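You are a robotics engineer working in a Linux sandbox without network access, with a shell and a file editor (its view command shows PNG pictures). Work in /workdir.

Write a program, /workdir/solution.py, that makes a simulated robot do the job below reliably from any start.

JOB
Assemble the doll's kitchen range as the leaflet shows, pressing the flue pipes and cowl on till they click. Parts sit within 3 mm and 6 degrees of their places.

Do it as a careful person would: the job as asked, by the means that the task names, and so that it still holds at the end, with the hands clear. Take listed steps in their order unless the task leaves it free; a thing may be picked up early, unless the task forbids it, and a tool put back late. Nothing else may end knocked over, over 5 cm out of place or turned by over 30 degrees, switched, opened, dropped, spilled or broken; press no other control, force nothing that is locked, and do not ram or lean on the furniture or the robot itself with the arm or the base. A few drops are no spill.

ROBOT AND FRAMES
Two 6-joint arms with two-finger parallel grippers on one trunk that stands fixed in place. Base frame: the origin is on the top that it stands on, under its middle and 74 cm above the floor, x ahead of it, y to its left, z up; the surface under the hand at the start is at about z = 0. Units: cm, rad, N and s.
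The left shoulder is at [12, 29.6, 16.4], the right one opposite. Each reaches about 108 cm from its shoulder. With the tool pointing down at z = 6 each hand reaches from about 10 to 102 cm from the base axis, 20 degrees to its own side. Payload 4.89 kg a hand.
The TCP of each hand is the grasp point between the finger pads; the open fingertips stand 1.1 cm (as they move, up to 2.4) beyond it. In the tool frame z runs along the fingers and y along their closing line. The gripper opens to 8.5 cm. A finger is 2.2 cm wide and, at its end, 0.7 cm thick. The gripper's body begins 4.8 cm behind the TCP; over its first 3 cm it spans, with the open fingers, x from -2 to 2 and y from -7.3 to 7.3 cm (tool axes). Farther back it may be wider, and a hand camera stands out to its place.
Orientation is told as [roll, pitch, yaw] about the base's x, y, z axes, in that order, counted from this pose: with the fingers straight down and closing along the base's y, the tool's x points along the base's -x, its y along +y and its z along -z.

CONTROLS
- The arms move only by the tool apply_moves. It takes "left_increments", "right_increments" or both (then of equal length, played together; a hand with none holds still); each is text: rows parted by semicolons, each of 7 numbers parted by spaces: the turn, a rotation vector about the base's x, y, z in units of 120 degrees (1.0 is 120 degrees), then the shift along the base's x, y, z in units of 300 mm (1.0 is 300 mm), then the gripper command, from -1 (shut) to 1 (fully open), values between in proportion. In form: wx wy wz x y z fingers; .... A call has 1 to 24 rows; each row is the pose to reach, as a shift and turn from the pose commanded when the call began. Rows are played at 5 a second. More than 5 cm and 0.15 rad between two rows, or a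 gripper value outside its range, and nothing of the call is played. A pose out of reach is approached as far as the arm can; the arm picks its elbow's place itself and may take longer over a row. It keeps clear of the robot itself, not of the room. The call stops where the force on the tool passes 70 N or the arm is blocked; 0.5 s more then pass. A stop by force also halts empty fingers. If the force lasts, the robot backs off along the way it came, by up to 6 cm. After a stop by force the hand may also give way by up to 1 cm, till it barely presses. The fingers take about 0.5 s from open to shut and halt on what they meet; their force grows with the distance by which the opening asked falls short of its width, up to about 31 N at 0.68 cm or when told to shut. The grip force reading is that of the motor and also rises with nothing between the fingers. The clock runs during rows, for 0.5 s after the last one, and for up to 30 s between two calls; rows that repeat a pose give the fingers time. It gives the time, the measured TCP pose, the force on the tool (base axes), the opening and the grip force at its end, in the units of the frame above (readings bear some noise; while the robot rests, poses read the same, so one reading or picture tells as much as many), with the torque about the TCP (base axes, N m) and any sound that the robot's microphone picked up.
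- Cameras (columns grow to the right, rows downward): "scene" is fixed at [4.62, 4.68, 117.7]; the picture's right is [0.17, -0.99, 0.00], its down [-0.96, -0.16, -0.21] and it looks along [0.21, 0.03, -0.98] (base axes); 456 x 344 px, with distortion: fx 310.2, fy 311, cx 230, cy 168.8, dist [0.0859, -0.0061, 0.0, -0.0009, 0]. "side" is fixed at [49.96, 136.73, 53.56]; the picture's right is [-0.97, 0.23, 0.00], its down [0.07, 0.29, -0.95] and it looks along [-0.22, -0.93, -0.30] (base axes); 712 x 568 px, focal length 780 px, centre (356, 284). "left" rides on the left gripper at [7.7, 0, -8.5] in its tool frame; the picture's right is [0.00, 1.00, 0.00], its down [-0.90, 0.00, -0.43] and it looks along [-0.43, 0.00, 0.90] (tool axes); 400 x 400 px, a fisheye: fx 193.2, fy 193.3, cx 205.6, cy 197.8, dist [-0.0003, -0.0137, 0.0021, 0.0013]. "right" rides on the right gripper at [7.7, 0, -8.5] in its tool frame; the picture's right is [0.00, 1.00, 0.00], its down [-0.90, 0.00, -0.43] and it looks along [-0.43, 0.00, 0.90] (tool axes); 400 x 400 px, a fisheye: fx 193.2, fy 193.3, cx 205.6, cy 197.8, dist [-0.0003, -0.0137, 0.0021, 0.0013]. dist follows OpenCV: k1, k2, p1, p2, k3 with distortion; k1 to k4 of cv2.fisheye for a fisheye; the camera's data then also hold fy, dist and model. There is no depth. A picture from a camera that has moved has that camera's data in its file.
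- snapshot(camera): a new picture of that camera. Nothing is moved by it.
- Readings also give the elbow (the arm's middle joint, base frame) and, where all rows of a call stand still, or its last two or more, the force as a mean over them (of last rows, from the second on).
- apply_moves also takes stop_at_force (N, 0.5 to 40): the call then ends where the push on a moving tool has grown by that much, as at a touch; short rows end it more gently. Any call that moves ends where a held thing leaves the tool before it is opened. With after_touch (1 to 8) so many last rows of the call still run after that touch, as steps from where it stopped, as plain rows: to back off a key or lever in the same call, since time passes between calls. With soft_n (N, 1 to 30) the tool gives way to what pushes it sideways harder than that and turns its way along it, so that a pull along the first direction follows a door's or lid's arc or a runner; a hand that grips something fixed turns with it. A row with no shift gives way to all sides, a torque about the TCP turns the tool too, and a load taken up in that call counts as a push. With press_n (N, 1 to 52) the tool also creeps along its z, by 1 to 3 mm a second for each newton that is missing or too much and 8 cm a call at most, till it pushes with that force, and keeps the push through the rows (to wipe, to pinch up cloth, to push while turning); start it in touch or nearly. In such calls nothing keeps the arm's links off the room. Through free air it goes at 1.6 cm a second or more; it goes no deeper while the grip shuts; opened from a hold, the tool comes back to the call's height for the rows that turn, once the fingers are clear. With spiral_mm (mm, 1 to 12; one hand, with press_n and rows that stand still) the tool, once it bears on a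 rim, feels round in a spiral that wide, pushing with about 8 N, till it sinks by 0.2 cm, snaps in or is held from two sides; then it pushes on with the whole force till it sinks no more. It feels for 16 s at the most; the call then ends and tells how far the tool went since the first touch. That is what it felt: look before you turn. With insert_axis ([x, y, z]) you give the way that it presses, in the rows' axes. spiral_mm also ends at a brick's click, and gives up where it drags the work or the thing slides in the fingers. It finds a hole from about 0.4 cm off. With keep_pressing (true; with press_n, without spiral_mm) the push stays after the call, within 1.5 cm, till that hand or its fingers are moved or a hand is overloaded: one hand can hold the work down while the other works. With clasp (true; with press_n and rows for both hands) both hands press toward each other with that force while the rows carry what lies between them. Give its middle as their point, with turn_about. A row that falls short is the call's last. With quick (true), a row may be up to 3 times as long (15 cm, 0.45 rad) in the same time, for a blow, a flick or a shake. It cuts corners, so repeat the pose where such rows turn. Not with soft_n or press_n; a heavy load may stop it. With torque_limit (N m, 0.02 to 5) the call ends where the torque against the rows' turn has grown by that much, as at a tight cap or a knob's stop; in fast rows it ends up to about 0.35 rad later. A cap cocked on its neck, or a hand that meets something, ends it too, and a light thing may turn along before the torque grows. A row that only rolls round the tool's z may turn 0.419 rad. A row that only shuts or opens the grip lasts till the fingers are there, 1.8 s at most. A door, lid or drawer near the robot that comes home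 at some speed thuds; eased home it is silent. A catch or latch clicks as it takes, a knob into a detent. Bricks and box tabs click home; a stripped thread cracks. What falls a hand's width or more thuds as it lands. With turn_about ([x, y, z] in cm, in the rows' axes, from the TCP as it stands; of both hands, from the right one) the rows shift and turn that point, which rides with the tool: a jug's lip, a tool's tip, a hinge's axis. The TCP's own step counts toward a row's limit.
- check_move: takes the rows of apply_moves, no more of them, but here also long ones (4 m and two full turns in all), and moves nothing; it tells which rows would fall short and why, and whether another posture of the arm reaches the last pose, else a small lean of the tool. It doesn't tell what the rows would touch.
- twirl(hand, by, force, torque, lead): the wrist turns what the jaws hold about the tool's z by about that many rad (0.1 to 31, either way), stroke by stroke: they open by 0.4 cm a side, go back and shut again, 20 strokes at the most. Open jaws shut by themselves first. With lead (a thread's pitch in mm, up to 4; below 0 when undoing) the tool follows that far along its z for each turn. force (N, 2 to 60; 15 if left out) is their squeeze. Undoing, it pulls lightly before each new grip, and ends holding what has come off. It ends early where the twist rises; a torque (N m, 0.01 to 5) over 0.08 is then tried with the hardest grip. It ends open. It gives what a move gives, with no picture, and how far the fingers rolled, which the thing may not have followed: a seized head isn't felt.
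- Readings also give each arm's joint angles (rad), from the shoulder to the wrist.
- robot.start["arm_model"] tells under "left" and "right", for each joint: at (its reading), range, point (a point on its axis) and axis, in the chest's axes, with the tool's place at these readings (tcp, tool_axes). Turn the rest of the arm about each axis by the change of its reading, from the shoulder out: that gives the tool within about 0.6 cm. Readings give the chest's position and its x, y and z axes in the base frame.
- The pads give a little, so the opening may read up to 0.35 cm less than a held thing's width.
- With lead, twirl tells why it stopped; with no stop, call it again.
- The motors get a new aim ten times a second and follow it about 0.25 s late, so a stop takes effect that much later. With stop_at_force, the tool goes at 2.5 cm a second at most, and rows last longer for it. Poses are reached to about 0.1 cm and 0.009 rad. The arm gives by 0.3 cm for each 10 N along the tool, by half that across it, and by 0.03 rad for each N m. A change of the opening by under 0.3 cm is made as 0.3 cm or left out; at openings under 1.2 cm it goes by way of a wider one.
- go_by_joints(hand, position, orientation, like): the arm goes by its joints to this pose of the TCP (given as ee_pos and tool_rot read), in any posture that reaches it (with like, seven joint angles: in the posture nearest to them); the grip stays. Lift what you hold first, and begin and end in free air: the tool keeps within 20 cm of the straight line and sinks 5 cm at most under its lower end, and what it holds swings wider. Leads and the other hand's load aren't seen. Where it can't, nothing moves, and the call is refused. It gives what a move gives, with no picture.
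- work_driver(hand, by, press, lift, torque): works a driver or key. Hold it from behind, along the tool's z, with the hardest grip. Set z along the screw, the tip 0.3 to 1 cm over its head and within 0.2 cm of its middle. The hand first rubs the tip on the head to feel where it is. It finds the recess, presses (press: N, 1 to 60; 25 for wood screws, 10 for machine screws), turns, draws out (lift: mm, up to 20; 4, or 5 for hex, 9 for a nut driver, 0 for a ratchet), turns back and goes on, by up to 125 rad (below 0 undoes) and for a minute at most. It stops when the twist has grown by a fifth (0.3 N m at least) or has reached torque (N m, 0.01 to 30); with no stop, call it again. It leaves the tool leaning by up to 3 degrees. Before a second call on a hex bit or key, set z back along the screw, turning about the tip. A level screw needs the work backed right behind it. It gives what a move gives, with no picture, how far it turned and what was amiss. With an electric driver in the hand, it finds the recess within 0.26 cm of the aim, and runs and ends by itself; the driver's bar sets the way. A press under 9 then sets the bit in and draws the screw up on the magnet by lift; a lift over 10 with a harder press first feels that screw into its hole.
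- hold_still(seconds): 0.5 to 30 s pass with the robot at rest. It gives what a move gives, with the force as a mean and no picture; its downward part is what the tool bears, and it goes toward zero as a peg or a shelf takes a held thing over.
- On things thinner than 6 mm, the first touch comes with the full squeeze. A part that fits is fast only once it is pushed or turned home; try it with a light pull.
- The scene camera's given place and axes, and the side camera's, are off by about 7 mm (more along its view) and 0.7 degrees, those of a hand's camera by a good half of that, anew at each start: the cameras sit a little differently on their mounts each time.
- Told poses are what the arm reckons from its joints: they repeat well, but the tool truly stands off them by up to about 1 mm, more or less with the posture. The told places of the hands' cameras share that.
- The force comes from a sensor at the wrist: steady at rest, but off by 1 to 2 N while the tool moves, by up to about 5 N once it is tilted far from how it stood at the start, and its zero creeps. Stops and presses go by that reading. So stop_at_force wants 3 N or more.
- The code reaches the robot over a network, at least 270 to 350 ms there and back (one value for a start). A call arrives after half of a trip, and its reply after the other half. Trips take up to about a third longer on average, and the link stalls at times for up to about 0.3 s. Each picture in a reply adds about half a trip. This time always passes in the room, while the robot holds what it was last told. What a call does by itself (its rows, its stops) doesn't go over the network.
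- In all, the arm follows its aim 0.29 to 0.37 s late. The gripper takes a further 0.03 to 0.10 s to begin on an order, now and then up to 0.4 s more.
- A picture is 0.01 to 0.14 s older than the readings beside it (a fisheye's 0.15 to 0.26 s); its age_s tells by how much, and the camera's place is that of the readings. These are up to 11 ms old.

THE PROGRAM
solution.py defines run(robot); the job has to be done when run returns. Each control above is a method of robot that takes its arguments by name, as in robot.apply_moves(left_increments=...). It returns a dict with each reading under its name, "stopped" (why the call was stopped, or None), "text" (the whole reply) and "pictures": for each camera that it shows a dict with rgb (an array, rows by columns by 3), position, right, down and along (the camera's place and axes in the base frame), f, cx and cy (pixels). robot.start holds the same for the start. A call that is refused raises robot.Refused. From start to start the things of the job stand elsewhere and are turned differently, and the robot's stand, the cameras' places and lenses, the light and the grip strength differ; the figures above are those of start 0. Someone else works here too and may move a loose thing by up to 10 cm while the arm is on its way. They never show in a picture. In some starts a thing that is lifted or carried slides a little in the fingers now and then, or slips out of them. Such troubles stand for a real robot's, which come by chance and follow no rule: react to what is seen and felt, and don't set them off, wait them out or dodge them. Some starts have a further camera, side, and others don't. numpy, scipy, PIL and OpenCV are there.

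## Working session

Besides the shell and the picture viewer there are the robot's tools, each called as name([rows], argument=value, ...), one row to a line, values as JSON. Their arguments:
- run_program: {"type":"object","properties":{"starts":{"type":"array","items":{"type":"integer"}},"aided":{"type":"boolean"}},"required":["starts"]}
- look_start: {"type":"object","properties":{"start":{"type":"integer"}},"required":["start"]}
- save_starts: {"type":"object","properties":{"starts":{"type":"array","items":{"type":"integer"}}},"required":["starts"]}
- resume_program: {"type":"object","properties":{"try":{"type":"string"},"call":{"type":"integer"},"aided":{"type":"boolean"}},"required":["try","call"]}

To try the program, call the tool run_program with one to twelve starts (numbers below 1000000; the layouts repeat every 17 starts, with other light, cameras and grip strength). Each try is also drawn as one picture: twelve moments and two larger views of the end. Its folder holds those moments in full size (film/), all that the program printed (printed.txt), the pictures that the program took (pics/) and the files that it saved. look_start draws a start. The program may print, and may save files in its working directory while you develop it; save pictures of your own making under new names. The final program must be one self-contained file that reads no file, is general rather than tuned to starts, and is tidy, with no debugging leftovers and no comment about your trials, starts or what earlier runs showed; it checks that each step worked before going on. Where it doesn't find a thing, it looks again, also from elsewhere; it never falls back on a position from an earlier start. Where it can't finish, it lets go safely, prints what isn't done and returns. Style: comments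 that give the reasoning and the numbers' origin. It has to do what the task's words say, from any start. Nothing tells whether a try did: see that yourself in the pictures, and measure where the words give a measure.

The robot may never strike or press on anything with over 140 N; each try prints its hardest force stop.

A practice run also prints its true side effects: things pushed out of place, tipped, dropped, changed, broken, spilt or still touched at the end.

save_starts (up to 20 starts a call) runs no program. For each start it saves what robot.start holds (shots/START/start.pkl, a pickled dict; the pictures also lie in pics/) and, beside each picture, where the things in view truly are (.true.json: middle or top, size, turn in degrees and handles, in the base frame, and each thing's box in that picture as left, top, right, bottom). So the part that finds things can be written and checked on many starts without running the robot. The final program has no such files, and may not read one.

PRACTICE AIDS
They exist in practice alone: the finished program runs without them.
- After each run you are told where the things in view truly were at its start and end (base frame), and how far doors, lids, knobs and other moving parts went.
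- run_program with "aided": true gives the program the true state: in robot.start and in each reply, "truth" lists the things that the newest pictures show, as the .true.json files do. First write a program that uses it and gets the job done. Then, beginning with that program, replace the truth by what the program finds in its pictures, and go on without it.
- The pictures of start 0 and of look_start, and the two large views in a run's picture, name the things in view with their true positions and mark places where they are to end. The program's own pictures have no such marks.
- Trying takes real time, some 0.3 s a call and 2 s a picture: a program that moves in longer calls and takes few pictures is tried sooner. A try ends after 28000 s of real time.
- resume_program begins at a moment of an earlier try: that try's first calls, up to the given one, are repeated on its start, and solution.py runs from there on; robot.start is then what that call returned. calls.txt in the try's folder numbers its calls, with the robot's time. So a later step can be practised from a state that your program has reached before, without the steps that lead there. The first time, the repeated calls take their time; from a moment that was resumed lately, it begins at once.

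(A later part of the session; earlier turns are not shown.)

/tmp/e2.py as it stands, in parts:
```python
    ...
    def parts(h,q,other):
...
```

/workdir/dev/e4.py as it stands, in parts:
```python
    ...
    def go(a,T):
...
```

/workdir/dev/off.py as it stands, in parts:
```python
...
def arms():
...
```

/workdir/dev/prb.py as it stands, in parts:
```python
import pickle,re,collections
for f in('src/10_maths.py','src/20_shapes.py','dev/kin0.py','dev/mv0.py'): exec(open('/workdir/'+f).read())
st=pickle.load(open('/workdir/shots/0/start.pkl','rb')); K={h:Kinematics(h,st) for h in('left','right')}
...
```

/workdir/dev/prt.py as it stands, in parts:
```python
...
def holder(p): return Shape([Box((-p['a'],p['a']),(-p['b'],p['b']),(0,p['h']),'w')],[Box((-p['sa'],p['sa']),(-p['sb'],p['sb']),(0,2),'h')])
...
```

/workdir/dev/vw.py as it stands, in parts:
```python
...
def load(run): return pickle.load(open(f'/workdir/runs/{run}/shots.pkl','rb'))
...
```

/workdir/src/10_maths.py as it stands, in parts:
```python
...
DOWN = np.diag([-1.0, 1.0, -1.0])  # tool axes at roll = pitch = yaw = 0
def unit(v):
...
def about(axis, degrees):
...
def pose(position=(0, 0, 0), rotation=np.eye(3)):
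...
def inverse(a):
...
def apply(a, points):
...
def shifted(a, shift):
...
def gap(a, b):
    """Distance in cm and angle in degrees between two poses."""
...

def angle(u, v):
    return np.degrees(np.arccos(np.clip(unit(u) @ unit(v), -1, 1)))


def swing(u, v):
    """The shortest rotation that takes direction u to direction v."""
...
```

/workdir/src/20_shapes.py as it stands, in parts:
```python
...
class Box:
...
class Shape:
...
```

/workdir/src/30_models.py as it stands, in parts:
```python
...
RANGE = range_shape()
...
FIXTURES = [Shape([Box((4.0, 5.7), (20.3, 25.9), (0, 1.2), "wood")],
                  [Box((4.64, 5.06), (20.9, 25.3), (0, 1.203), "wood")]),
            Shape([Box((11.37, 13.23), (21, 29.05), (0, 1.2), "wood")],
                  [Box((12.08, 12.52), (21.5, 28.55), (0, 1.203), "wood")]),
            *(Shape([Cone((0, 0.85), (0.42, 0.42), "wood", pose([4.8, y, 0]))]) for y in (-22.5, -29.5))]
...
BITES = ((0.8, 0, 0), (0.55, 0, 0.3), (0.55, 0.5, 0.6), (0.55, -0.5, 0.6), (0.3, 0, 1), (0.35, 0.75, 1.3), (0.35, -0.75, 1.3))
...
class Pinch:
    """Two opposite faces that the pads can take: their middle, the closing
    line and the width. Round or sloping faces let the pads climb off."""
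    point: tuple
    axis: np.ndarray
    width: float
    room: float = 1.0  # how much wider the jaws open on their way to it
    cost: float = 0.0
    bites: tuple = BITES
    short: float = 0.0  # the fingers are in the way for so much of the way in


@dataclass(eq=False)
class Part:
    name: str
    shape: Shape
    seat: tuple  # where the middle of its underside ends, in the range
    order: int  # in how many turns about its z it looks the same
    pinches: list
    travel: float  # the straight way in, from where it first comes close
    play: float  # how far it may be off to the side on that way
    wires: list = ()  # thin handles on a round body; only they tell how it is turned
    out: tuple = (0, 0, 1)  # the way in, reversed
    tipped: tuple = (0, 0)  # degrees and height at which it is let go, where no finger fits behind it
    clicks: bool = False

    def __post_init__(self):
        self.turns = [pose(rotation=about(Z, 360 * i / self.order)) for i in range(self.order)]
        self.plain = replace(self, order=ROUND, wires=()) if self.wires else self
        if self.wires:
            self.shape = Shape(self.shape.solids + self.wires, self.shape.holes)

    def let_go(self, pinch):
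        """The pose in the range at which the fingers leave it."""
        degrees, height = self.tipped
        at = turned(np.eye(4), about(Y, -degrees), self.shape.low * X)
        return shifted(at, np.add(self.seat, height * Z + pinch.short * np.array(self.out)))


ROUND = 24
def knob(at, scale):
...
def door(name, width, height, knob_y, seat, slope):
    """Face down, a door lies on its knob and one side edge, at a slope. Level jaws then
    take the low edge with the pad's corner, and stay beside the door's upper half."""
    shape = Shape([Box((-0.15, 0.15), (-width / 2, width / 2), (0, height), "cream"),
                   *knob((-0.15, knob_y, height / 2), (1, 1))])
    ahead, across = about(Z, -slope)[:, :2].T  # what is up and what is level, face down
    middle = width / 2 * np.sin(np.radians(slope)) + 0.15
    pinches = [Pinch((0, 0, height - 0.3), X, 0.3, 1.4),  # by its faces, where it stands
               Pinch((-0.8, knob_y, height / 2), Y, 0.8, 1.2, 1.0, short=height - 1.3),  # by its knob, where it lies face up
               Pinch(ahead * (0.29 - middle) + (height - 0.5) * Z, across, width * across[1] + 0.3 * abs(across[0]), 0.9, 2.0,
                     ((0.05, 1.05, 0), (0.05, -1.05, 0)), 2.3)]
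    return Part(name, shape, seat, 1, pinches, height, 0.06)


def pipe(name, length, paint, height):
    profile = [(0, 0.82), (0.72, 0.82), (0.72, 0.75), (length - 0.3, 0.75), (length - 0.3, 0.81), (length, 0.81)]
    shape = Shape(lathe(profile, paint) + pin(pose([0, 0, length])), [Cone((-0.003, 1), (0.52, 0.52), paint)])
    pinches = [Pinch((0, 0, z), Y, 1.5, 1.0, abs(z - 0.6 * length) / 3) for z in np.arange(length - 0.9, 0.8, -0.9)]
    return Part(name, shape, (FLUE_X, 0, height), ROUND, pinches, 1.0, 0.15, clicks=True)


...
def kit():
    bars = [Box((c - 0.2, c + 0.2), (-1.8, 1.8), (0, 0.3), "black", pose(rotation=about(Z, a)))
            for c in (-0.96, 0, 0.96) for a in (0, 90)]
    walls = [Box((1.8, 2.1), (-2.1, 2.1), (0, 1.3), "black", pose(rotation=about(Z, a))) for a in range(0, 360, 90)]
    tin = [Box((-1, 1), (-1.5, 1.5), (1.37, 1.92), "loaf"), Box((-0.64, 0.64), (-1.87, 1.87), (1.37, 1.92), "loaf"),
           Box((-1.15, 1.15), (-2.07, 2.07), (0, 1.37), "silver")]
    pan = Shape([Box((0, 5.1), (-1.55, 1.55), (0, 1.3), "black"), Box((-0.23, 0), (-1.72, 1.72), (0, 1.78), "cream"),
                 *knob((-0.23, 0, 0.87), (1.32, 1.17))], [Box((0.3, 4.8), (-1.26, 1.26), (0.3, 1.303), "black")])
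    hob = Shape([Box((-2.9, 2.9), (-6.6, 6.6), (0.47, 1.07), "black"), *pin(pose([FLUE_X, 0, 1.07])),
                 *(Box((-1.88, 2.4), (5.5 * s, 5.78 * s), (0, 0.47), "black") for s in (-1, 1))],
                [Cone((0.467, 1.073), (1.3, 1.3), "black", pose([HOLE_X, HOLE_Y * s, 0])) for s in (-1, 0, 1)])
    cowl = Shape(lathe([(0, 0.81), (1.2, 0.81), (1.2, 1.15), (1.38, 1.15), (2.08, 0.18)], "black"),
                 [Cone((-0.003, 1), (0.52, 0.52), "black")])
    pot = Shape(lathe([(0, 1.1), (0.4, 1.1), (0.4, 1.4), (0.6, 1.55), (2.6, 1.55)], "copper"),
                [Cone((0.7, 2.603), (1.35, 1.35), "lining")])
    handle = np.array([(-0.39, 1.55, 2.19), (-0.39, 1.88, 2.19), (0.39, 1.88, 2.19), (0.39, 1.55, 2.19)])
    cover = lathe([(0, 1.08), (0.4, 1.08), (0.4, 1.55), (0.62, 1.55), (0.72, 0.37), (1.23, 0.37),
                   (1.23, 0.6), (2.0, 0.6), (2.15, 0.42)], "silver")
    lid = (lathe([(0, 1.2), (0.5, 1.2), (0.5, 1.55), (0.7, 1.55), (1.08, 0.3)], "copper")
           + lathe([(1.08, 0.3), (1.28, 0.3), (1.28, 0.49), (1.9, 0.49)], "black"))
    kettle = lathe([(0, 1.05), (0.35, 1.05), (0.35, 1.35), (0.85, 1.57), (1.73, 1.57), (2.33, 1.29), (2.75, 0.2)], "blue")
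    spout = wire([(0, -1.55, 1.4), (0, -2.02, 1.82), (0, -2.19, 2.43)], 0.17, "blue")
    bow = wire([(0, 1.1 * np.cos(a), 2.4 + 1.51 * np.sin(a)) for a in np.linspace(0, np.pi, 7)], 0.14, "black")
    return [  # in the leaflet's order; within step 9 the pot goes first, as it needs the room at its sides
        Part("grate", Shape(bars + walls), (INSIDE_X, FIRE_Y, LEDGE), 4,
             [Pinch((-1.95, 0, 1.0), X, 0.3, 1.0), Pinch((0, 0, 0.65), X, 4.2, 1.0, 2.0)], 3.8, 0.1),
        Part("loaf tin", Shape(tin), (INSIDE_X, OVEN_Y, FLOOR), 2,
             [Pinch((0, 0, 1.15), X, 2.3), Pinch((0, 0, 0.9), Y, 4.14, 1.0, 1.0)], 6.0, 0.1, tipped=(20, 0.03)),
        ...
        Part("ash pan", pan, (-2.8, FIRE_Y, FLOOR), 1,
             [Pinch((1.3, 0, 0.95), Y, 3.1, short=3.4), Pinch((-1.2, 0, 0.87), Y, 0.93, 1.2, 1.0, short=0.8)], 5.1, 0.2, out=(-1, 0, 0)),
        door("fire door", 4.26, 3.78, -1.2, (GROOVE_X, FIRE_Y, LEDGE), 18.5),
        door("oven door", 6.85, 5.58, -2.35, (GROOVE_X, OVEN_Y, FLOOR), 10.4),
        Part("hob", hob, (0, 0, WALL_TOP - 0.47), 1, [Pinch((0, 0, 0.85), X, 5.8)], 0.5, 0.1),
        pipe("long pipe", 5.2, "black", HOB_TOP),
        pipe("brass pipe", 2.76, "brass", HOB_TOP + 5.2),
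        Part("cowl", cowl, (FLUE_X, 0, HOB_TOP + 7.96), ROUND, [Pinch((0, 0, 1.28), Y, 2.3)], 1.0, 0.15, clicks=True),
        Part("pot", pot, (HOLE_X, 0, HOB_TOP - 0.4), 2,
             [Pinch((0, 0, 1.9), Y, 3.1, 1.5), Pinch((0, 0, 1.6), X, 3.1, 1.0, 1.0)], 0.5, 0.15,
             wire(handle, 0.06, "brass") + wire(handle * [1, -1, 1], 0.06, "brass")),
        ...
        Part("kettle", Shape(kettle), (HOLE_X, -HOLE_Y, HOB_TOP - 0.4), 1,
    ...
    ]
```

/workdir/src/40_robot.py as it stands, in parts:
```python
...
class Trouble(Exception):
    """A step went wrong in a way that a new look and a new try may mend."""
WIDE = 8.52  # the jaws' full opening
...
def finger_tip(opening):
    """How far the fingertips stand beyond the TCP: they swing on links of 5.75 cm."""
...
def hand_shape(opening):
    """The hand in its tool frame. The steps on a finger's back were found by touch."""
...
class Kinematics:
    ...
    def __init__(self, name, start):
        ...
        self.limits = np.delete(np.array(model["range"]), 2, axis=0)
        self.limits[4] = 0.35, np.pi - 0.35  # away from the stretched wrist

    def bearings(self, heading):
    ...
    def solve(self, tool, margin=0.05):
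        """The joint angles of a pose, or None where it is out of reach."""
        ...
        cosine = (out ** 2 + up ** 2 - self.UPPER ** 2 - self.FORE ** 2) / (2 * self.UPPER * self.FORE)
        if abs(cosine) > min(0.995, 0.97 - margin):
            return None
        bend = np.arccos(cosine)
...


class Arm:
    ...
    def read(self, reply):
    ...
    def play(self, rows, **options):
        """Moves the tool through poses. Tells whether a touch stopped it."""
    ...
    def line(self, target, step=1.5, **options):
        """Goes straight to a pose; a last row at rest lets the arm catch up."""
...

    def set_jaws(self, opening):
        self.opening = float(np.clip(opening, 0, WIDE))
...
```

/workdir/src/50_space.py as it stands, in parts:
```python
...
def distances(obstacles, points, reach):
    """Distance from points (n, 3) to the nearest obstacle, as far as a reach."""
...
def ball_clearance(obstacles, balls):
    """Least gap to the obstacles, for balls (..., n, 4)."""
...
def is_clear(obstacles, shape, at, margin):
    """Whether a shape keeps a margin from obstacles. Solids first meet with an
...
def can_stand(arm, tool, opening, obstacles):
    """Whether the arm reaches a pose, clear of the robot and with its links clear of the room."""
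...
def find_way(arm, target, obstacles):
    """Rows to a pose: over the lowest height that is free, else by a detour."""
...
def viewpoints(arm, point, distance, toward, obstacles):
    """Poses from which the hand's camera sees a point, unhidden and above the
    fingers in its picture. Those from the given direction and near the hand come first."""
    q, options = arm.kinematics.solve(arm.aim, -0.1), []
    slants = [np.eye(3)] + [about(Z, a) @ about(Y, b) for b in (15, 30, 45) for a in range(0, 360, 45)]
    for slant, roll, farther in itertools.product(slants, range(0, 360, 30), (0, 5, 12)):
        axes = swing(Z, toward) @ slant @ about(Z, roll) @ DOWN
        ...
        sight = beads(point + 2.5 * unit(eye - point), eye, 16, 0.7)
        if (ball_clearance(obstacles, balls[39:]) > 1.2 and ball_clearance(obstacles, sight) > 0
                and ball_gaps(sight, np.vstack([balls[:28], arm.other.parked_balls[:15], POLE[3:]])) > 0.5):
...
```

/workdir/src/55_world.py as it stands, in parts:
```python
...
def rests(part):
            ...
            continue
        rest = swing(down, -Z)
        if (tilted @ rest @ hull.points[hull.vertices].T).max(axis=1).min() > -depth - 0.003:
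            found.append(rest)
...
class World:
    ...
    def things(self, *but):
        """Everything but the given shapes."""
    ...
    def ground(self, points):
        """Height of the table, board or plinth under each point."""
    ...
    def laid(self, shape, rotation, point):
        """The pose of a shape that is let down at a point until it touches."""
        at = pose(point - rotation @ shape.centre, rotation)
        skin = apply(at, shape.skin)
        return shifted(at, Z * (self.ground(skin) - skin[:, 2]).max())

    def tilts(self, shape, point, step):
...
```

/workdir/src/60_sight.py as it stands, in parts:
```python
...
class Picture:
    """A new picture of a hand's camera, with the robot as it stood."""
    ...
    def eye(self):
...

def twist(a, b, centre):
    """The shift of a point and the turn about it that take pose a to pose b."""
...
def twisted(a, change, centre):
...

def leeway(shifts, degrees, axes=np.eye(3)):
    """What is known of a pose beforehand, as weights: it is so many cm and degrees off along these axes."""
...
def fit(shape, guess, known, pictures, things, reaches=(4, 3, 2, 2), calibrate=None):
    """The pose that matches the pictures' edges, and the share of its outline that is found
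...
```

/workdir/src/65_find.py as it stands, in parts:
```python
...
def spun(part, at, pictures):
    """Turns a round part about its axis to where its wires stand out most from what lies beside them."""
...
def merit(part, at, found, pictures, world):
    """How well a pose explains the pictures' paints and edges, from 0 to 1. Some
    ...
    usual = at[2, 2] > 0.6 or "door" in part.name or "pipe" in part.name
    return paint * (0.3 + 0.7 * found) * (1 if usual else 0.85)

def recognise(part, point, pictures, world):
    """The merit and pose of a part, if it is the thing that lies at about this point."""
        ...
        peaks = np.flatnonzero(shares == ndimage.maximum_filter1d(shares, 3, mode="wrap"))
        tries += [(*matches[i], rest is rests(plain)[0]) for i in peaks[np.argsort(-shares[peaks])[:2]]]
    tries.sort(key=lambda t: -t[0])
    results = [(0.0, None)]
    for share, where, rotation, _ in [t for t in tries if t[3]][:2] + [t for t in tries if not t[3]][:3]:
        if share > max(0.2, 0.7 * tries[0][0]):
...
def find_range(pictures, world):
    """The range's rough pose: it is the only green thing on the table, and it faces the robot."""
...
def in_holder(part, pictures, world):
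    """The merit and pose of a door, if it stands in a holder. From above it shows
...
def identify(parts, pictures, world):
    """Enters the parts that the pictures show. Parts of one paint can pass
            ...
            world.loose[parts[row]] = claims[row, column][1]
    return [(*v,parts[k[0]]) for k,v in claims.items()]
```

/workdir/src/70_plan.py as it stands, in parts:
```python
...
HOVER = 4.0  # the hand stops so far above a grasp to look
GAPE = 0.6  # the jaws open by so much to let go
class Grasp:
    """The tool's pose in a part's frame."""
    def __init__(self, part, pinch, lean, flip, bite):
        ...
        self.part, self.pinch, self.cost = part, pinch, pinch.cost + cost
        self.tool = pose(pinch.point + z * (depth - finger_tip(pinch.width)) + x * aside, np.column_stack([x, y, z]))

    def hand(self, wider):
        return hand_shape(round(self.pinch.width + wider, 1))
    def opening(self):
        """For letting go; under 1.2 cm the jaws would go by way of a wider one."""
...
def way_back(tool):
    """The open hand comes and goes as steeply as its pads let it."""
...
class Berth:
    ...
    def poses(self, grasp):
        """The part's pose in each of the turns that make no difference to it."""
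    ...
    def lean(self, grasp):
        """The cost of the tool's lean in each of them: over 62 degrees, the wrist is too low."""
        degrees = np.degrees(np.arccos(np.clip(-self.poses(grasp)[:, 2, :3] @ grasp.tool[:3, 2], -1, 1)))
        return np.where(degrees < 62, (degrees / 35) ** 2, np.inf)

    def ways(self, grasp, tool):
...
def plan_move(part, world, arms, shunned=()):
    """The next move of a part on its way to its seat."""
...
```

```bash
cd /workdir && python3 - <<'E'
s=open('src/40_robot.py').read()
s=s.replace('''        if abs(cosine) > min(0.995, 0.97 - margin):
''','''        if abs(cosine) > 0.995:
''').replace('''        self.limits[4] = 0.35, np.pi - 0.35  # away from the stretched wrist
''','''        self.limits[2, 0], self.limits[4] = 0.3, (0.35, np.pi - 0.35)  # away from the stretched elbow and wrist
''')
open('src/40_robot.py','w').write(s)
s=open('src/30_models.py').read()
# oven door first, more pinches
a=s.index('        door("fire door"'); b=s.index('        door("oven door"'); c=s.index('        Part("hob"')
s=s[:a]+s[b:c]+s[a:b]+s[c:]
s=s.replace("# in the leaflet's order; within step 9 the pot goes first, as it needs the room at its sides","# in the leaflet's order; within a step, the oven door and the pot go first, to have room for the fingers")
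s=s.replace('''Y, 0.93, 1.2, 1.0, short=0.8)], 5.1''','''Y, 0.93, 1.2, 1.0, short=0.8),
              Pinch((0.035, 0, 1.0), X, 0.53, 1.0, 0.8, short=2.4), Pinch((3.8, 0, 0.95), Y, 3.1, 0.8, 0.5)], 5.1''')
s=s.replace('''Pinch((0, 0, 1.6), X, 3.1, 1.0, 1.0)], 0.5''','''*(Pinch((0, 0, 1.6), about(Z, a) @ X, 3.1, 1.0, 1.0) for a in (-25, 0, 25))], 0.5''')
open('src/30_models.py','w').write(s)
s=open('src/70_plan.py').read()
s=s.replace('''        degrees = np.degrees(np.arccos(np.clip(-self.poses(grasp)[:, 2, :3] @ grasp.tool[:3, 2], -1, 1)))
        return np.where(degrees < 62, (degrees / 35) ** 2, np.inf)
''','''        tools = self.poses(grasp) @ grasp.tool
        degrees = np.degrees(np.arccos(np.clip(-tools[:, 2, 2], -1, 1)))
        tips = (grasp.tips @ tools.transpose(0, 2, 1))[..., :3].reshape(-1, 3)
        clear = (tips[:, 2] - self.world.ground(tips)).reshape(len(tools), -1).min(axis=1) > 0.08
        return np.where((degrees < 62) & clear, (degrees / 35) ** 2, np.inf)
''').replace('''np.column_stack([x, y, z]))
''','''np.column_stack([x, y, z]))
        self.tips = np.array([(1.1 * s, (pinch.width / 2 + 0.68) * t, finger_tip(pinch.width), 1) for s in (-1, 1) for t in (-1, 1)])
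''').replace("in each of them: over 62 degrees, the wrist is too low.","in each of them, if the wrist and the fingertips are above the ground.")
open('src/70_plan.py','w').write(s)
s=open('src/55_world.py').read()
s=s.replace('''        rest = swing(down, -Z)
''','''        if part.order == ROUND:
            down = (np.hypot(*down[:2]), 0, down[2])
        rest = swing(down, -Z)
''')
open('src/55_world.py','w').write(s)
s=open('src/65_find.py').read()
s=s.replace("peaks[np.argsort(-shares[peaks])[:2]]]","peaks[np.argsort(-shares[peaks])[:4]]]").replace("[t for t in tries if not t[3]][:3]","[t for t in tries if not t[3]][:4]")
s=s.replace('''    return paint * (0.3 + 0.7 * found) * (1 if usual else 0.85)''','''    skin = apply(at, shape.skin)
    lies = abs((skin[:, 2] - world.ground(skin)).min()) < 0.3
    return paint * (0.3 + 0.7 * found) * (1 if usual else 0.85) * (1 if lies else 0.75)''')
open('src/65_find.py','w').write(s)
E
cat > /tmp/d.py <<'E'
exec(open('dev/off.py').read())
print(arms()['left'].kinematics.limits)
E
./py /tmp/d.py;  ./py dev/t_diag.py "ash pan" 23 | head -9;  ./py dev/t_diag.py "pot" 20 | head -9; ./py dev/t_diag.py "loaf tin" 7 | head -3
```

```text
[[-2.967  2.967]
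 [-1.658  1.955]
 [ 0.3    2.862]
 [-1.152  4.765]
 [ 0.35   2.792]
 [-3.054  3.054]]
23 range [25.  7.] part [33.1  8.5  1.1] x [-0.14 -0.99 -0.02] z [-0.02 -0.02  1.  ]
   here l 0 -30:.. -15:.. 0:.. 15:.. 30:.. 60:..
   here l 1 -15:.. 0:.. 15:..
   here l 3 -60:.. -45:.. -30:.. -15:.. 0:.. 15:.. 30:.. 45:.. 60:..
   here r 0 -30:.. -15:.. 0:.. 15:.. 30:.. 60:..
   here r 1 -15:.. 0:.. 15:..
   here r 3 -60:.. -45:.. -30:.. -15:.. 0:.. 15:.. 30:.. 45:.. 60:..
   seat l 0 -30:++ -15:++ 0:++ 15:.. 30:.. 45:.. 60:..
   seat l 1 -60:++ -45:++ -30:++ -15:++ 0:++ 15:..
20 range [25.  7.] part [ 19.6 -32.1   0.7] x [ 1.   -0.06 -0.02] z [-0.03 -0.7   0.71]
   here l 0 -45:.. -30:.. -15:.. 0:.. 15:.. 30:.. 45:..
   here l 1 -90:ss -75:ss -60:ss -45:ss -30:ss -15:kk 0:kk 15:kk 30:ss 45:ss 60:ss 75:ss 90:ss
   here l 2 -105:.. -90:ss -75:ss -60:ss -45:ss -30:ss -15:kk 0:kk 15:kk 30:ss 45:ss 60:ss 75:ss 90:ss 105:..
   here l 3 -90:ss -75:sk -60:sk -45:sk -30:sk -15:kk 0:kk 15:kk 30:ks 45:ks 60:ks 75:ks 90:ss
   here r 0 -45:.. -30:.. -15:.. 0:.. 15:.. 30:.. 45:..
   here r 1 -90:++ -75:++ -60:++ -45:kk -30:kk -15:kk 0:kk 15:kk 30:kk 45:kk 60:++ 75:++ 90:++
   here r 2 -105:.. -90:++ -75:kk -60:kk -45:kk -30:kk -15:kk 0:kk 15:kk 30:kk 45:kk 60:kk 75:kk 90:++ 105:..
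   here r 3 -90:kk -75:kk -60:kk -45:kk -30:kk -15:kk 0:kk 15:kk 30:kk 45:kk 60:kk 75:kk 90:kk
7 range [25. -3.] part [15.3 12.   1.1] x [ 0. -0. -1.] z [-0.93 -0.37  0.  ]
   here l 1 -150:.+ -135:++ -120:++ -105:++ -90:++ -75:++ -60:++ -45:s. -30:.. 30:.. 45:.s 60:++ 75:++ 90:++ 105:++ 120:++ 135:++ 150:+.
   here r 1 -150:.+ -135:++ -120:++ -105:++ -90:++ -75:++ -60:ss -45:s. -30:.. 30:.. 45:.s 60:ss 75:++ 90:++ 105:++ 120:++ 135:++ 150:+.
```

```bash
cd /workdir && python3 - <<'E'
s=open('src/30_models.py').read()
s=s.replace('''Pinch((0.035, 0, 1.0), X, 0.53, 1.0, 0.8, short=2.4), Pinch((3.8, 0, 0.95), Y, 3.1, 0.8, 0.5)], 5.1''','''Pinch((3.8, 0, 0.95), Y, 3.1, 0.8, 0.5), *(Pinch((2.5, y, 1.0), Y, 0.3, 1.0, 1.0) for y in (-1.4, 1.4))], 5.1''')
open('src/30_models.py','w').write(s)
E
cat > /tmp/d.py <<'E'
exec(open('dev/off.py').read())
cal=pickle.load(open('dev/cal.pkl','rb')); K=kit(); p=K[3]
run='008_start23'; W=World(); W.range=cal[run,'at']; L=pickle.load(open(f'dev/loose/loose23.pkl','rb')); W.loose={p:L[p.name] for p in K[3:]}
names={id(q.shape):q.name for q in K}; names.update({id(v):k for k,v in globals().items() if isinstance(v,Shape)})
print({k.name:v[:2,3].round(1).tolist() for k,v in W.loose.items()})
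for pi in p.pinches:
  for lean in(0,):
    g=Grasp(p,pi,lean,1,BITES[1]); tool=W.loose[p]@g.tool
    print(pi.point,g.fits,[(names.get(id(s)),[m for m in(-.3,0,.08,.3) if is_clear([(s,at)],g.hand(pi.room),tool,m)][-1:]) for s,at in W.things(p.shape) if not is_clear([(s,at)],g.hand(pi.room),tool,.3)])
E
./py /tmp/d.py
```

```text
{'ash pan': [33.1, 8.5], 'oven door': [37.6, 32.1], 'fire door': [42.5, 31.6], 'hob': [44.0, 17.5], 'long pipe': [28.6, -11.2], 'brass pipe': [37.2, -21.7], 'cowl': [43.5, -4.8], 'pot': [18.3, -16.5], 'cover': [3.1, -14.2], 'kettle': [45.4, -12.7], 'lid': [17.1, -6.0]}
(1.3, 0, 0.95) True [('RANGE', [])]
(-1.2, 0, 0.87) False [('RANGE', [])]
(3.8, 0, 0.95) True [('RANGE', [-0.3])]
(2.5, -1.4, 1.0) False [('RANGE', [])]
(2.5, 1.4, 1.0) False [('RANGE', [0.08])]
```

```bash
cd /workdir && python3 - <<'E'
s=open('src/30_models.py').read()
a=s.index('    pan = Shape(['); b=s.index('    hob = Shape([')
s=s[:a]+'''    pan = Shape([Box((0, 5.1), (-1.55, 1.55), (0, 0.3), "black"), Box((-0.23, 0), (-1.72, 1.72), (0, 1.78), "cream"),
                 *(Box(xs, (-1.55, 1.55), (0, 1.3), "black") for xs in ((0, 0.3), (4.8, 5.1))),
                 *(Box((0, 5.1), (1.26 * s, 1.55 * s), (0, 1.3), "black") for s in (-1, 1)),
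                 *knob((-0.23, 0, 0.87), (1.32, 1.17))])
'''+s[b:]
s=s.replace('''Pinch((3.8, 0, 0.95), Y, 3.1, 0.8, 0.5), *(Pinch((2.5, y, 1.0), Y, 0.3, 1.0, 1.0) for y in (-1.4, 1.4))], 5.1, 0.2, out=(-1, 0, 0)),''','''Pinch((3.8, 0, 0.95), Y, 3.1, 0.8, 0.5), *(Pinch((2.5, y, 1.0), Y, 0.3, 1.0, 1.0) for y in (-1.4, 1.4))],
             5.1, 0.2, out=(-1, 0, 0), push=(-2.7, 0, 0.45)),''')
s=s.replace('''    clicks: bool = False
''','''    clicks: bool = False
    push: tuple = None  # where the shut fingertips are when they push it home
''')
s=s.replace("pinches, height, 0.06)","pinches, height, 0.06, push=(0, 0, height))")
s=s.replace("pinches, 1.0, 0.15, clicks=True)","pinches, 1.0, 0.15, clicks=True, push=(0, 0, length + 0.96))")
s=s.replace("1.0, 0.15, clicks=True),","1.0, 0.15,\n             clicks=True, push=(0, 0, 2.08)),")
open('src/30_models.py','w').write(s)

s=open('src/40_robot.py').read()
s=s.replace('''    def set_jaws(self, opening):''','''    def home_in(self, target, lead):
        """Comes to a pose over the last stretch `lead`. The joints stick and leave the tool up
        to 0.5 mm and 0.4 degrees off, so it moves on in steps, each aimed off by what was missing."""
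        self.line(shifted(target, -lead))
        for share in (1, 2 / 3, 1 / 3):
            missing = twist(self.tool, shifted(target, -share * lead), np.zeros(3))
            self.play([twisted(shifted(self.aim, lead / 3), 0.7 * missing, np.zeros(3))] * 2)

    def feel(self, direction, distance, force=4, slow=(0, 0.6)):
        """Moves until it touches, and tells whether it did. A stop comes 0.3 s late, so on
        the first and last stretch that are to be slow, rows of 1 mm keep the overshoot at 5 N."""
        stops = [0.0]
        while stops[-1] < distance:
            stops.append(min(distance, stops[-1] + (0.1 if not slow[0] <= stops[-1] <= distance - slow[1] - 0.4 else 0.4)))
        return self.play([shifted(self.aim, direction * stop) for stop in stops[1:] + stops[-1:]], stop_at_force=force)

    def set_jaws(self, opening):''')
open('src/40_robot.py','w').write(s)

s=open('src/60_sight.py').read()
a=s.index('def twist(a, b'); b=s.index('def leeway')
t=s[a:b]; open('src/60_sight.py','w').write(s[:a]+s[b:])
s=open('src/10_maths.py').read()
s=s.replace('def angle(u, v):',t+'def angle(u, v):'); open('src/10_maths.py','w').write(s)

s=open('src/50_space.py').read()
s=s.replace('''    q, options = arm.kinematics.solve(arm.aim, -0.1), []
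''','''    q, options = arm.kinematics.solve(arm.aim, -0.1), []
    hiding = [thing for thing in obstacles if distances([thing], point[None], 2)[0] > 1.5]
''').replace('ball_clearance(obstacles, sight) > 0','ball_clearance(hiding, sight) > 0')
open('src/50_space.py','w').write(s)
s=open('src/65_find.py').read()
s=s.replace("    return [(*v,parts[k[0]]) for k,v in claims.items()]\n","\n\n")
open('src/65_find.py','w').write(s)
E
cat > src/80_job.py <<'E'
# --------------------------------------------------------------------------
# The job.
# --------------------------------------------------------------------------

# Views from 25 cm show about 20 cm of the table clearly; these cover it between the arms' feet and the leaflet.
CELLS = {"left": ((42, 40), (42, 20), (26, 20), (26, 40), (16, 54), (6, 24), (10, 2)),
         "right": ((42, 0), (42, -20), (42, -40), (26, -40), (26, -20), (6, -22), (26, 0))}
# Until they are found, the range, the leaflet and a door in a holder may be anywhere in these.
UNKNOWN = [(Shape([Box((14, 42), (-60, 75), (0, 10), "paper"),
                   Box((0, 20), (-60, 75), (0, 34), "paper", pose([49, 0, 0], about(Y, 36)))], step=20), np.eye(4))]
TALL_HOLDERS = [Shape([Box(*zip(holder.low, holder.high + 4.6 * Z), "cream")], step=1) for holder in FIXTURES[:2]]
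LIKELY = 0.33  # the merit of a part that is seen from near by; other things stay under it


def difference(part, a, b):
    """Distance and angle between two poses of a part, but for the turns that make no difference to it."""
    distance = np.linalg.norm(apply(a, part.shape.centre) - apply(b, part.shape.centre))
    if part.order == ROUND:
        return distance, angle(a[:3, 2], b[:3, 2])
    return distance, min(gap(a @ spin, b)[1] for spin in part.turns)


class Job:
    def __init__(self, robot):
        self.world, self.parts = World(), kit()
        self.arms = [Arm(robot, "left"), Arm(robot, "right")]  # the one that is out comes first
        self.arms[0].other, self.arms[1].other = self.arms[::-1]
        self.surveyed = False

    # ---- Getting about

    def obstacles(self):
        if self.world.range is None:
            return self.world.things() + UNKNOWN
        return self.world.things() + [(shape, self.world.range) for shape in TALL_HOLDERS if not self.surveyed]

    def travel(self, arm, target):
        rows = find_way(arm, target, self.obstacles())
        if rows is None:
            raise Trouble(f"no free way was found for the {arm.name} arm")
        arm.play(rows)

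    def use(self, arm):
        """One arm works at a time, and the other waits out of its way."""
        if gap(arm.other.aim, arm.other.parked)[0] > 1:
            self.travel(arm.other, arm.other.parked)
        self.arms = [arm, arm.other]

    def look(self, arms, point, distance, toward=Z):
        """A picture of a point by the first arm that can take one, as a list."""
        for arm in arms:
            for tool in itertools.islice(viewpoints(arm, np.array(point, float), distance, unit(toward), self.obstacles()), 4):
                rows = find_way(arm, tool, self.obstacles())
                if rows:
                    self.use(arm)
                    arm.play(rows)
                    return [Picture(arm)]
        return []

    def widen(self, arm):
        """Open jaws hide the least of a picture."""
        if arm.opening < WIDE and is_clear(self.obstacles(), hand_shape(8.5), arm.aim, 0.5):
            arm.set_jaws(WIDE)

    # ---- Finding things

    def scan(self, arm):
        return [picture for x, y in CELLS[arm.name] for picture in self.look([arm], (x, y, 1), 25)]

    def calibrate(self, arm):
        """The cameras sit up to 1 cm off their told places. Five views of the range show by how much."""
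        world = self.world
        pictures = [picture for toward in ((0, 0, 1), (-0.7, 0.2, 1), (0, 0.8, 1), (0.7, -0.2, 1), (0, -0.8, 1))
                    for picture in self.look([arm], apply(world.range, 7 * Z), 16, toward)]
        world.range, found = fit(RANGE, world.range, leeway((1, 1, 0.05), (0.1, 0.1, 2)), pictures, [],
                                 (12, 10, 8, 6, 5, 4, 3, 2, 2), arm)
        note("calibrated", arm.name, found, len(pictures), world.range[:3, 3])
        if found < 0.45:
            raise Trouble("the range's edges were not made out")

    def get_bearings(self):
        left, right = sorted(self.arms, key=lambda arm: arm.name)
        self.use(left)
        pictures = self.scan(left)
        self.world.range = find_range(pictures, self.world)
        if self.world.range is None:
            raise Trouble("the range was not found")
        self.calibrate(left)
        self.calibrate(right)
        identify(self.parts, pictures + self.scan(right), self.world)
        self.surveyed = True

    def make_out(self, part, point, pictures):
        score, at = max(recognise(part, point, pictures, self.world), in_holder(part, pictures, self.world),
                        key=lambda result: result[0])
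        return (score, None) if at is None else (score, spun(part, at, pictures))

    def search(self, part, point):
        """Looks about a point, then over the whole table, for a part that isn't where it was."""
        world = self.world
        world.loose.pop(part, None)
        if point is not None:
            identify([part], self.look(self.arms, point, 24) + self.look(self.arms, point, 24, (0.5, 0.3, 1)), world)
        if part not in world.loose:
            missing = [p for p in self.parts if p not in world.fitted]
            pictures = [picture for arm in list(self.arms) for picture in self.scan(arm)]
            world.loose = {}
            identify(missing, pictures, world)
        if part not in world.loose:
            raise Trouble(f"the {part.name} was not found")

    def inspect(self, part):
        """Looks at a part from near by until two results agree."""
        world, pictures = self.world, []
        for bearing in (20, 140, 260):
            before = world.loose[part]
            point = apply(before, part.shape.centre)
            pictures += self.look(self.arms, point, 17, about(Z, bearing) @ about(Y, 25) @ Z)
            score, at = self.make_out(part, point, pictures)
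            note("inspect", part.name, score, at is not None and difference(part, at, before))
            if score < LIKELY:
                return False
            world.loose[part] = at
            distance, degrees = difference(part, at, before)
            if distance < 0.5 and degrees < 10 and len(pictures) > bool(part.wires):
                break
        return True

    def refit_range(self, picture, load=()):
        """The board can slide, and the arm's error changes with its posture."""
        world = self.world
        things = [(part.shape, world.range @ at) for part, at in world.fitted.items()] + list(load)
        at, found = fit(RANGE, world.range, leeway((0.12, 0.12, 0.04), (0.1, 0.1, 0.4)), [picture], things)
        note("range", found, twist(world.range, at, RANGE.centre))
        if found > 0.35:
            world.range = at

    def measure_load(self, arm, picture):
        """The pads fix a part across their faces; along them it may have slid."""
        part, held = arm.load
        at, found = fit(part.plain.shape, arm.tool @ held, leeway((0.1, 0.03, 0.1), (1, 3, 1), arm.tool[:3, :3]), [picture], [])
        arm.load = part, inverse(arm.tool) @ at
        note("load", found, twist(held, arm.load[1], part.shape.centre))

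    # ---- Handling parts

    def take(self, move):
        arm, grasp, world = move.arm, move.grasp, self.world
        part, pinch = grasp.part, grasp.pinch
        tool = move.start @ grasp.tool
        back = way_back(tool)
        self.use(arm)
        hover = shifted(tool, HOVER * back)
        if not is_clear(self.obstacles(), hand_shape(8.5), hover, 1.0):
            arm.set_jaws(pinch.width + pinch.room)
        self.travel(arm, hover)
        picture, shape = Picture(arm), part.plain.shape
        at, found = fit(shape, move.start, leeway((0.15, 0.15, 0.04), (0.7, 0.7, 3)), [picture], world.things(part.shape))
        score = merit(part, at, found, [picture], world)
        note("hover", found, score, twist(move.start, at, shape.centre))
        if found < 0.3 or score < 0.2 and found < 0.5:
            raise Trouble(f"the {part.name} is no longer there")
        world.loose[part], tool = at, at @ grasp.tool
        arm.opening = pinch.width + pinch.room
        arm.line(shifted(tool, 3.4 * back))
        arm.home_in(shifted(tool, 2.8 * back), -0.6 * back)
        touched = arm.feel(-back, 2.8 + pinch.sink, 5)
        note("down", touched, twist(tool, arm.tool, np.zeros(3)), arm.force)
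        if touched and (arm.tool[:3, 3] - tool[:3, 3]) @ back > 0.2:
            raise Trouble(f"the fingers met something on their way to the {part.name}")
        if touched:
            arm.line(shifted(arm.aim, 0.08 * back))
        arm.set_jaws(0)
        note("shut", arm.width, pinch.width, arm.force)
        if not -0.4 < arm.width - pinch.width < 0.35 or arm.width < 0.12:
            raise Trouble(f"the {part.name} was not gripped")
        # Shutting has centred the part and turned its faces to the pads.
        slip = twist(np.eye(4), inverse(arm.tool) @ tool, np.zeros(3)) * (1, 0, 1, 0, 1, 0)
        arm.load = part, twisted(np.eye(4), slip, np.zeros(3)) @ inverse(grasp.tool)
        del world.loose[part]
        arm.line(shifted(arm.aim, HOVER * Z), 0.8)
        self.measure_load(arm, Picture(arm))

    def let_go(self, move):
        arm = move.arm
        arm.set_jaws(move.grasp.opening())
        arm.load = None
        arm.line(shifted(arm.aim, 1.5 * way_back(arm.aim)), 0.3)
        arm.line(shifted(arm.aim, (HOVER - 1.5) * way_back(arm.aim)))

    def set_down(self, move):
        arm, part = move.arm, move.grasp.part
        self.travel(arm, shifted(move.end @ inverse(arm.load[1]), HOVER * Z))
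        self.measure_load(arm, Picture(arm))
        arm.line(shifted(move.end @ inverse(arm.load[1]), 1.0 * Z))
        touched = arm.feel(-Z, 1.15, 3, (0, 1))
        note("set down", touched, twist(move.end, arm.tool @ arm.load[1], part.shape.centre))
        self.world.loose[part] = move.end
        self.let_go(move)

    def insert(self, move):
        """Brings the held part to where it is let go. Tells how far it is from there."""
        arm, part, pinch, world = move.arm, move.grasp.part, move.grasp.pinch, self.world
        place, out = inverse(world.range) @ move.end, world.range[:3, :3] @ part.out
        travel = part.travel - pinch.short
        self.travel(arm, shifted(move.end @ inverse(arm.load[1]), (travel + (1.5 if part.out[2] else 0.6)) * out + 0.1 * Z))
        picture = Picture(arm)
        self.measure_load(arm, picture)
        self.refit_range(picture, [(part.plain.shape, arm.tool @ arm.load[1])])
        goal = shifted(world.range @ place @ inverse(arm.load[1]), 0 * Z if part.out[2] else 0.1 * Z)
        beyond = 0 if pinch.short or part.tipped[1] > 0.5 else 0.15
        sideways = world.range[:3, :3] @ (np.array([X, Y]) if part.out[2] else np.array([Z, Y])).T
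        start = travel + 0.2
        for offset in PROBES:
            aside = sideways @ offset * part.play
            arm.home_in(shifted(goal, start * out + aside), -0.45 * out)
            before = twist(shifted(goal, start * out), arm.tool, np.zeros(3))
            touched = arm.feel(-out, start + beyond, 4, (0.7, 0.6))
            left = (arm.tool[:3, 3] - goal[:3, 3]) @ out
            note("probe", offset, touched, left, before, twist(goal, arm.tool, np.zeros(3)), arm.force, arm.width, sound(arm))
            if left < (0.7 if part.clicks else 0.18) or part.push and travel - left > 1.2:
                return left
            start = min(start, left + 0.25)
            arm.line(shifted(arm.aim, 0.7 * out))
        raise Trouble(f"the {part.name} did not go in")

    def press(self, arm):
        """Pushes down till it clicks; the arm gives 0.3 cm for each 10 N."""
        start = arm.aim
        for _ in range(6):
            arm.feel(-Z, 0.3, 30)
            note("press", arm.tool[2, 3] - start[2, 3], arm.force, sound(arm), arm.width)
            if "click" in arm.text or abs(arm.force[2]) > 32:
                break
        clicked = "click" in arm.text
        arm.line(arm.tool)
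        return clicked

    def push_home(self, part):
        """Pushes a part the rest of its way with the shut fingertips. Tells how far it stays from its seat."""
        world = self.world
        out, lead = world.range[:3, :3] @ part.out, part.travel - 0.8 if not part.clicks else 1.0
        for arm, roll in itertools.product(self.arms, (0, 180, 90, 270, 45, 135, 225, 315)[:8 if part.out[2] else 2]):
            tool = world.range @ pose(np.add(part.seat, part.push) + finger_tip(0) * Z, about(Z, roll) @ DOWN)
            start = shifted(tool, lead * out)
            if all(can_stand(arm, end, 0, self.obstacles()) for end in (tool, start)) and is_clear(self.obstacles(), hand_shape(0.0), start, 0.3):
                break
        else:
            raise Trouble(f"the {part.name} can't be reached")
        self.use(arm)
        arm.set_jaws(0)
        world.fitted[part] = shifted(pose(part.seat), (lead - 0.5) * np.array(part.out))
        self.travel(arm, start)
        world.fitted[part] = pose(part.seat)
        touched = arm.feel(-out, lead + 0.1, 4, (0, 0.8))
        left = (arm.tool[:3, 3] - tool[:3, 3]) @ out
        note("push", touched, left, arm.force)
        if part.clicks:
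            self.press(arm)
        arm.line(shifted(arm.aim, 1.0 * out))
        arm.line(shifted(arm.aim, 3 * Z))
        return left

    def check(self, part):
        """Where a part sits in the range, by two looks."""
        world = self.world
        self.widen(self.arms[0])
        point = apply(world.range, np.add(part.seat, part.shape.centre))
        pictures = [p for toward in ((-0.8, 0.4, 1), (-0.25, -0.4, 1)) for p in self.look(self.arms, point, 15, world.range[:3, :3] @ toward)]
        self.refit_range(pictures[0])
        seat = world.range @ pose(part.seat)
        at, found = fit(part.plain.shape, seat, leeway(0.2, 4), pictures, world.things(part.shape))
        note("check", part.name, found, twist(seat, at, part.shape.centre))

    def fit_part(self, part):
        world, shunned = self.world, []
        for _ in range(8):
            try:
                if part not in world.loose:
                    self.search(part, None)
                if not self.inspect(part):
                    self.search(part, apply(world.loose[part], part.shape.centre))
                    continue
                move = plan_move(part, world, self.arms, shunned)
                note("move", part.name, move.arm.name, move.final, move.grasp.pinch.point, move.grasp.cost,
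                     angle((move.start @ move.grasp.tool)[:3, 2], -Z), angle((move.end @ move.grasp.tool)[:3, 2], -Z))
                shunned.append(move.grasp)
                self.take(move)
                if not move.final:
                    self.set_down(move)
                    self.widen(move.arm)
                    continue
                left = self.insert(move)
                clicked = part.clicks and self.press(move.arm)
                world.fitted[part] = pose(part.seat)
                self.let_go(move)
                if not clicked if part.clicks else part.push and left + move.grasp.pinch.short > 0.15:
                    self.push_home(part)
                self.check(part)
                return True
            except Trouble as trouble:
                note("trouble", str(trouble))
                self.recover(part)
        return False

    def recover(self, part):
        arm = self.arms[0]
        if arm.load and arm.width > 0.12:
            raise Trouble("still held")
        if arm.load:
            point = apply(arm.tool @ arm.load[1], part.shape.centre)
            self.world.loose[part] = self.world.laid(part.shape, np.eye(3), point)
        arm.load = None
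        arm.set_jaws(min(WIDE, max(1.3, arm.width + GAPE)) if arm.opening == 0 else arm.opening)
        arm.line(shifted(arm.aim, HOVER * way_back(arm.aim)))
        self.widen(arm)


PROBES = sorted(itertools.product(np.arange(-2, 3) * 1.3, repeat=2), key=lambda p: np.hypot(p[0], 1.1 * p[1]))[:21]


def run(robot):
    job = Job(robot)
    job.get_bearings()
    for part in job.parts:
        if not job.fit_part(part):
            print(f"The {part.name} is not fitted.")
            return
E
python3 - <<'E'
s=open('/workdir/src/30_models.py').read()
s=s.replace('''    short: float = 0.0  # the fingers are in the way for so much of the way in
''','''    short: float = 0.0  # the fingers are in the way for so much of the way in
    sink: float = 0.0  # they feel so much farther for the ground before they shut
''').replace("(0.05, -1.05, 0)), 2.3)]","(0.05, -1.05, 0)), 2.3, 0.4)]")
open('/workdir/src/30_models.py','w').write(s)
E
cat > dev/log.py <<'E'

# ---- development only
import pickle,time,re,traceback
_S=dict(job=None,shots=[],truth={},t=0)
def _f(v):
    if isinstance(v,(bool,np.bool_,str)) or v is None: return str(v)
    if isinstance(v,np.ndarray) and v.shape==(6,): return '[%.2f %.2f %.2f|%.1f %.1f %.1f]'%(*v[:3],*np.degrees(v[3:]))
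    if isinstance(v,(tuple,list,np.ndarray)): return '('+' '.join(_f(x) for x in v)+')'
    return '%.2f'%v if isinstance(v,(float,np.floating)) else str(v)
def note(*a): print('%4d p%d c%d'%(_S['t'],len(_S['shots'])-1,_S.get('calls',0)),' '.join(_f(v) for v in a),flush=True)
def sound(arm): return ';'.join(l for l in arm.text.split('\n') if re.search('sound|click|heard|thud',l))
class _Robot:
    def __init__(s,r): s.r=r; s.start=r.start; s.Refused=r.Refused
    def apply_moves(s,**k):
        r=s.r.apply_moves(**k); _S['t']=r['time']; _S['calls']=_S.get('calls',0)+1
        l=[l for l in r['text'].split('\n') if re.search('sound|click|heard|thud',l)]
        if l: note('SOUND',l)
        if r['stopped'] and 'force on the tool changed' not in r['stopped']: note('STOP',r['stopped'])
        return r
    def snapshot(s,camera):
        r=s.r.snapshot(camera=camera); _S['last']=r; _S['calls']=_S.get('calls',0)+1
        for t in r.get('truth') or []: _S['truth'][t['name']]=t
        return r
_init=Picture.__init__
def _picture(self,arm):
    _init(self,arm); j=_S['job']; w=j.world; d=dict(_S['last']['pictures'][arm.name]); d['png']=cv2.imencode('.png',d.pop('rgb'))[1]
    d.update(tag=traceback.extract_stack()[-2].name+'<'+'<'.join(f.name for f in traceback.extract_stack()[-3:-6:-1]),hand=arm.name,tool=arm.tool,width=arm.width,truth=dict(_S['truth']),mount=arm.mount,range=w.range,
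             loose={p.name:a for p,a in w.loose.items()},fitted={p.name:a for p,a in w.fitted.items()},load=arm.load and (arm.load[0].name,arm.load[1]))
    _S['shots'].append(d)
Picture.__init__=_picture
_jinit=Job.__init__
def _job(self,robot): _jinit(self,robot); _S['job']=self
Job.__init__=_job
_run=run
def run(robot):
    try: _run(_Robot(robot))
    except Exception: print(traceback.format_exc())
    finally: pickle.dump(_S['shots'],open('shots.pkl','wb')); note('end; cpu',time.process_time())
E
dev/build.sh dev/log.py && grep -n "^def run\|^    def " src/80_job.py | wc -l; ./py dev/t_diag.py "ash pan" 23 | head -7
```

```text
24
23 range [25.  7.] part [33.1  8.5  1.1] x [-0.14 -0.99 -0.02] z [-0.02 -0.02  1.  ]
   here l 0 -30:.. -15:.. 0:.. 15:.. 30:.. 60:..
   here l 1 -15:.. 0:.. 15:..
   here l 2 -60:.. -45:.. -30:.. -15:.. 0:.. 15:.. 30:.. 45:.. 60:..
   here l 3 -60:.. -45:.. -30:.. -15:.. 0:.. 15:.. 30:.. 45:.. 60:..
   here l 4 -60:.+ -45:++ -30:++ -15:++ 0:++ 15:.. 30:.. 45:.. 60:..
   here r 0 -30:.. -15:.. 0:.. 15:.. 30:.. 60:..
```

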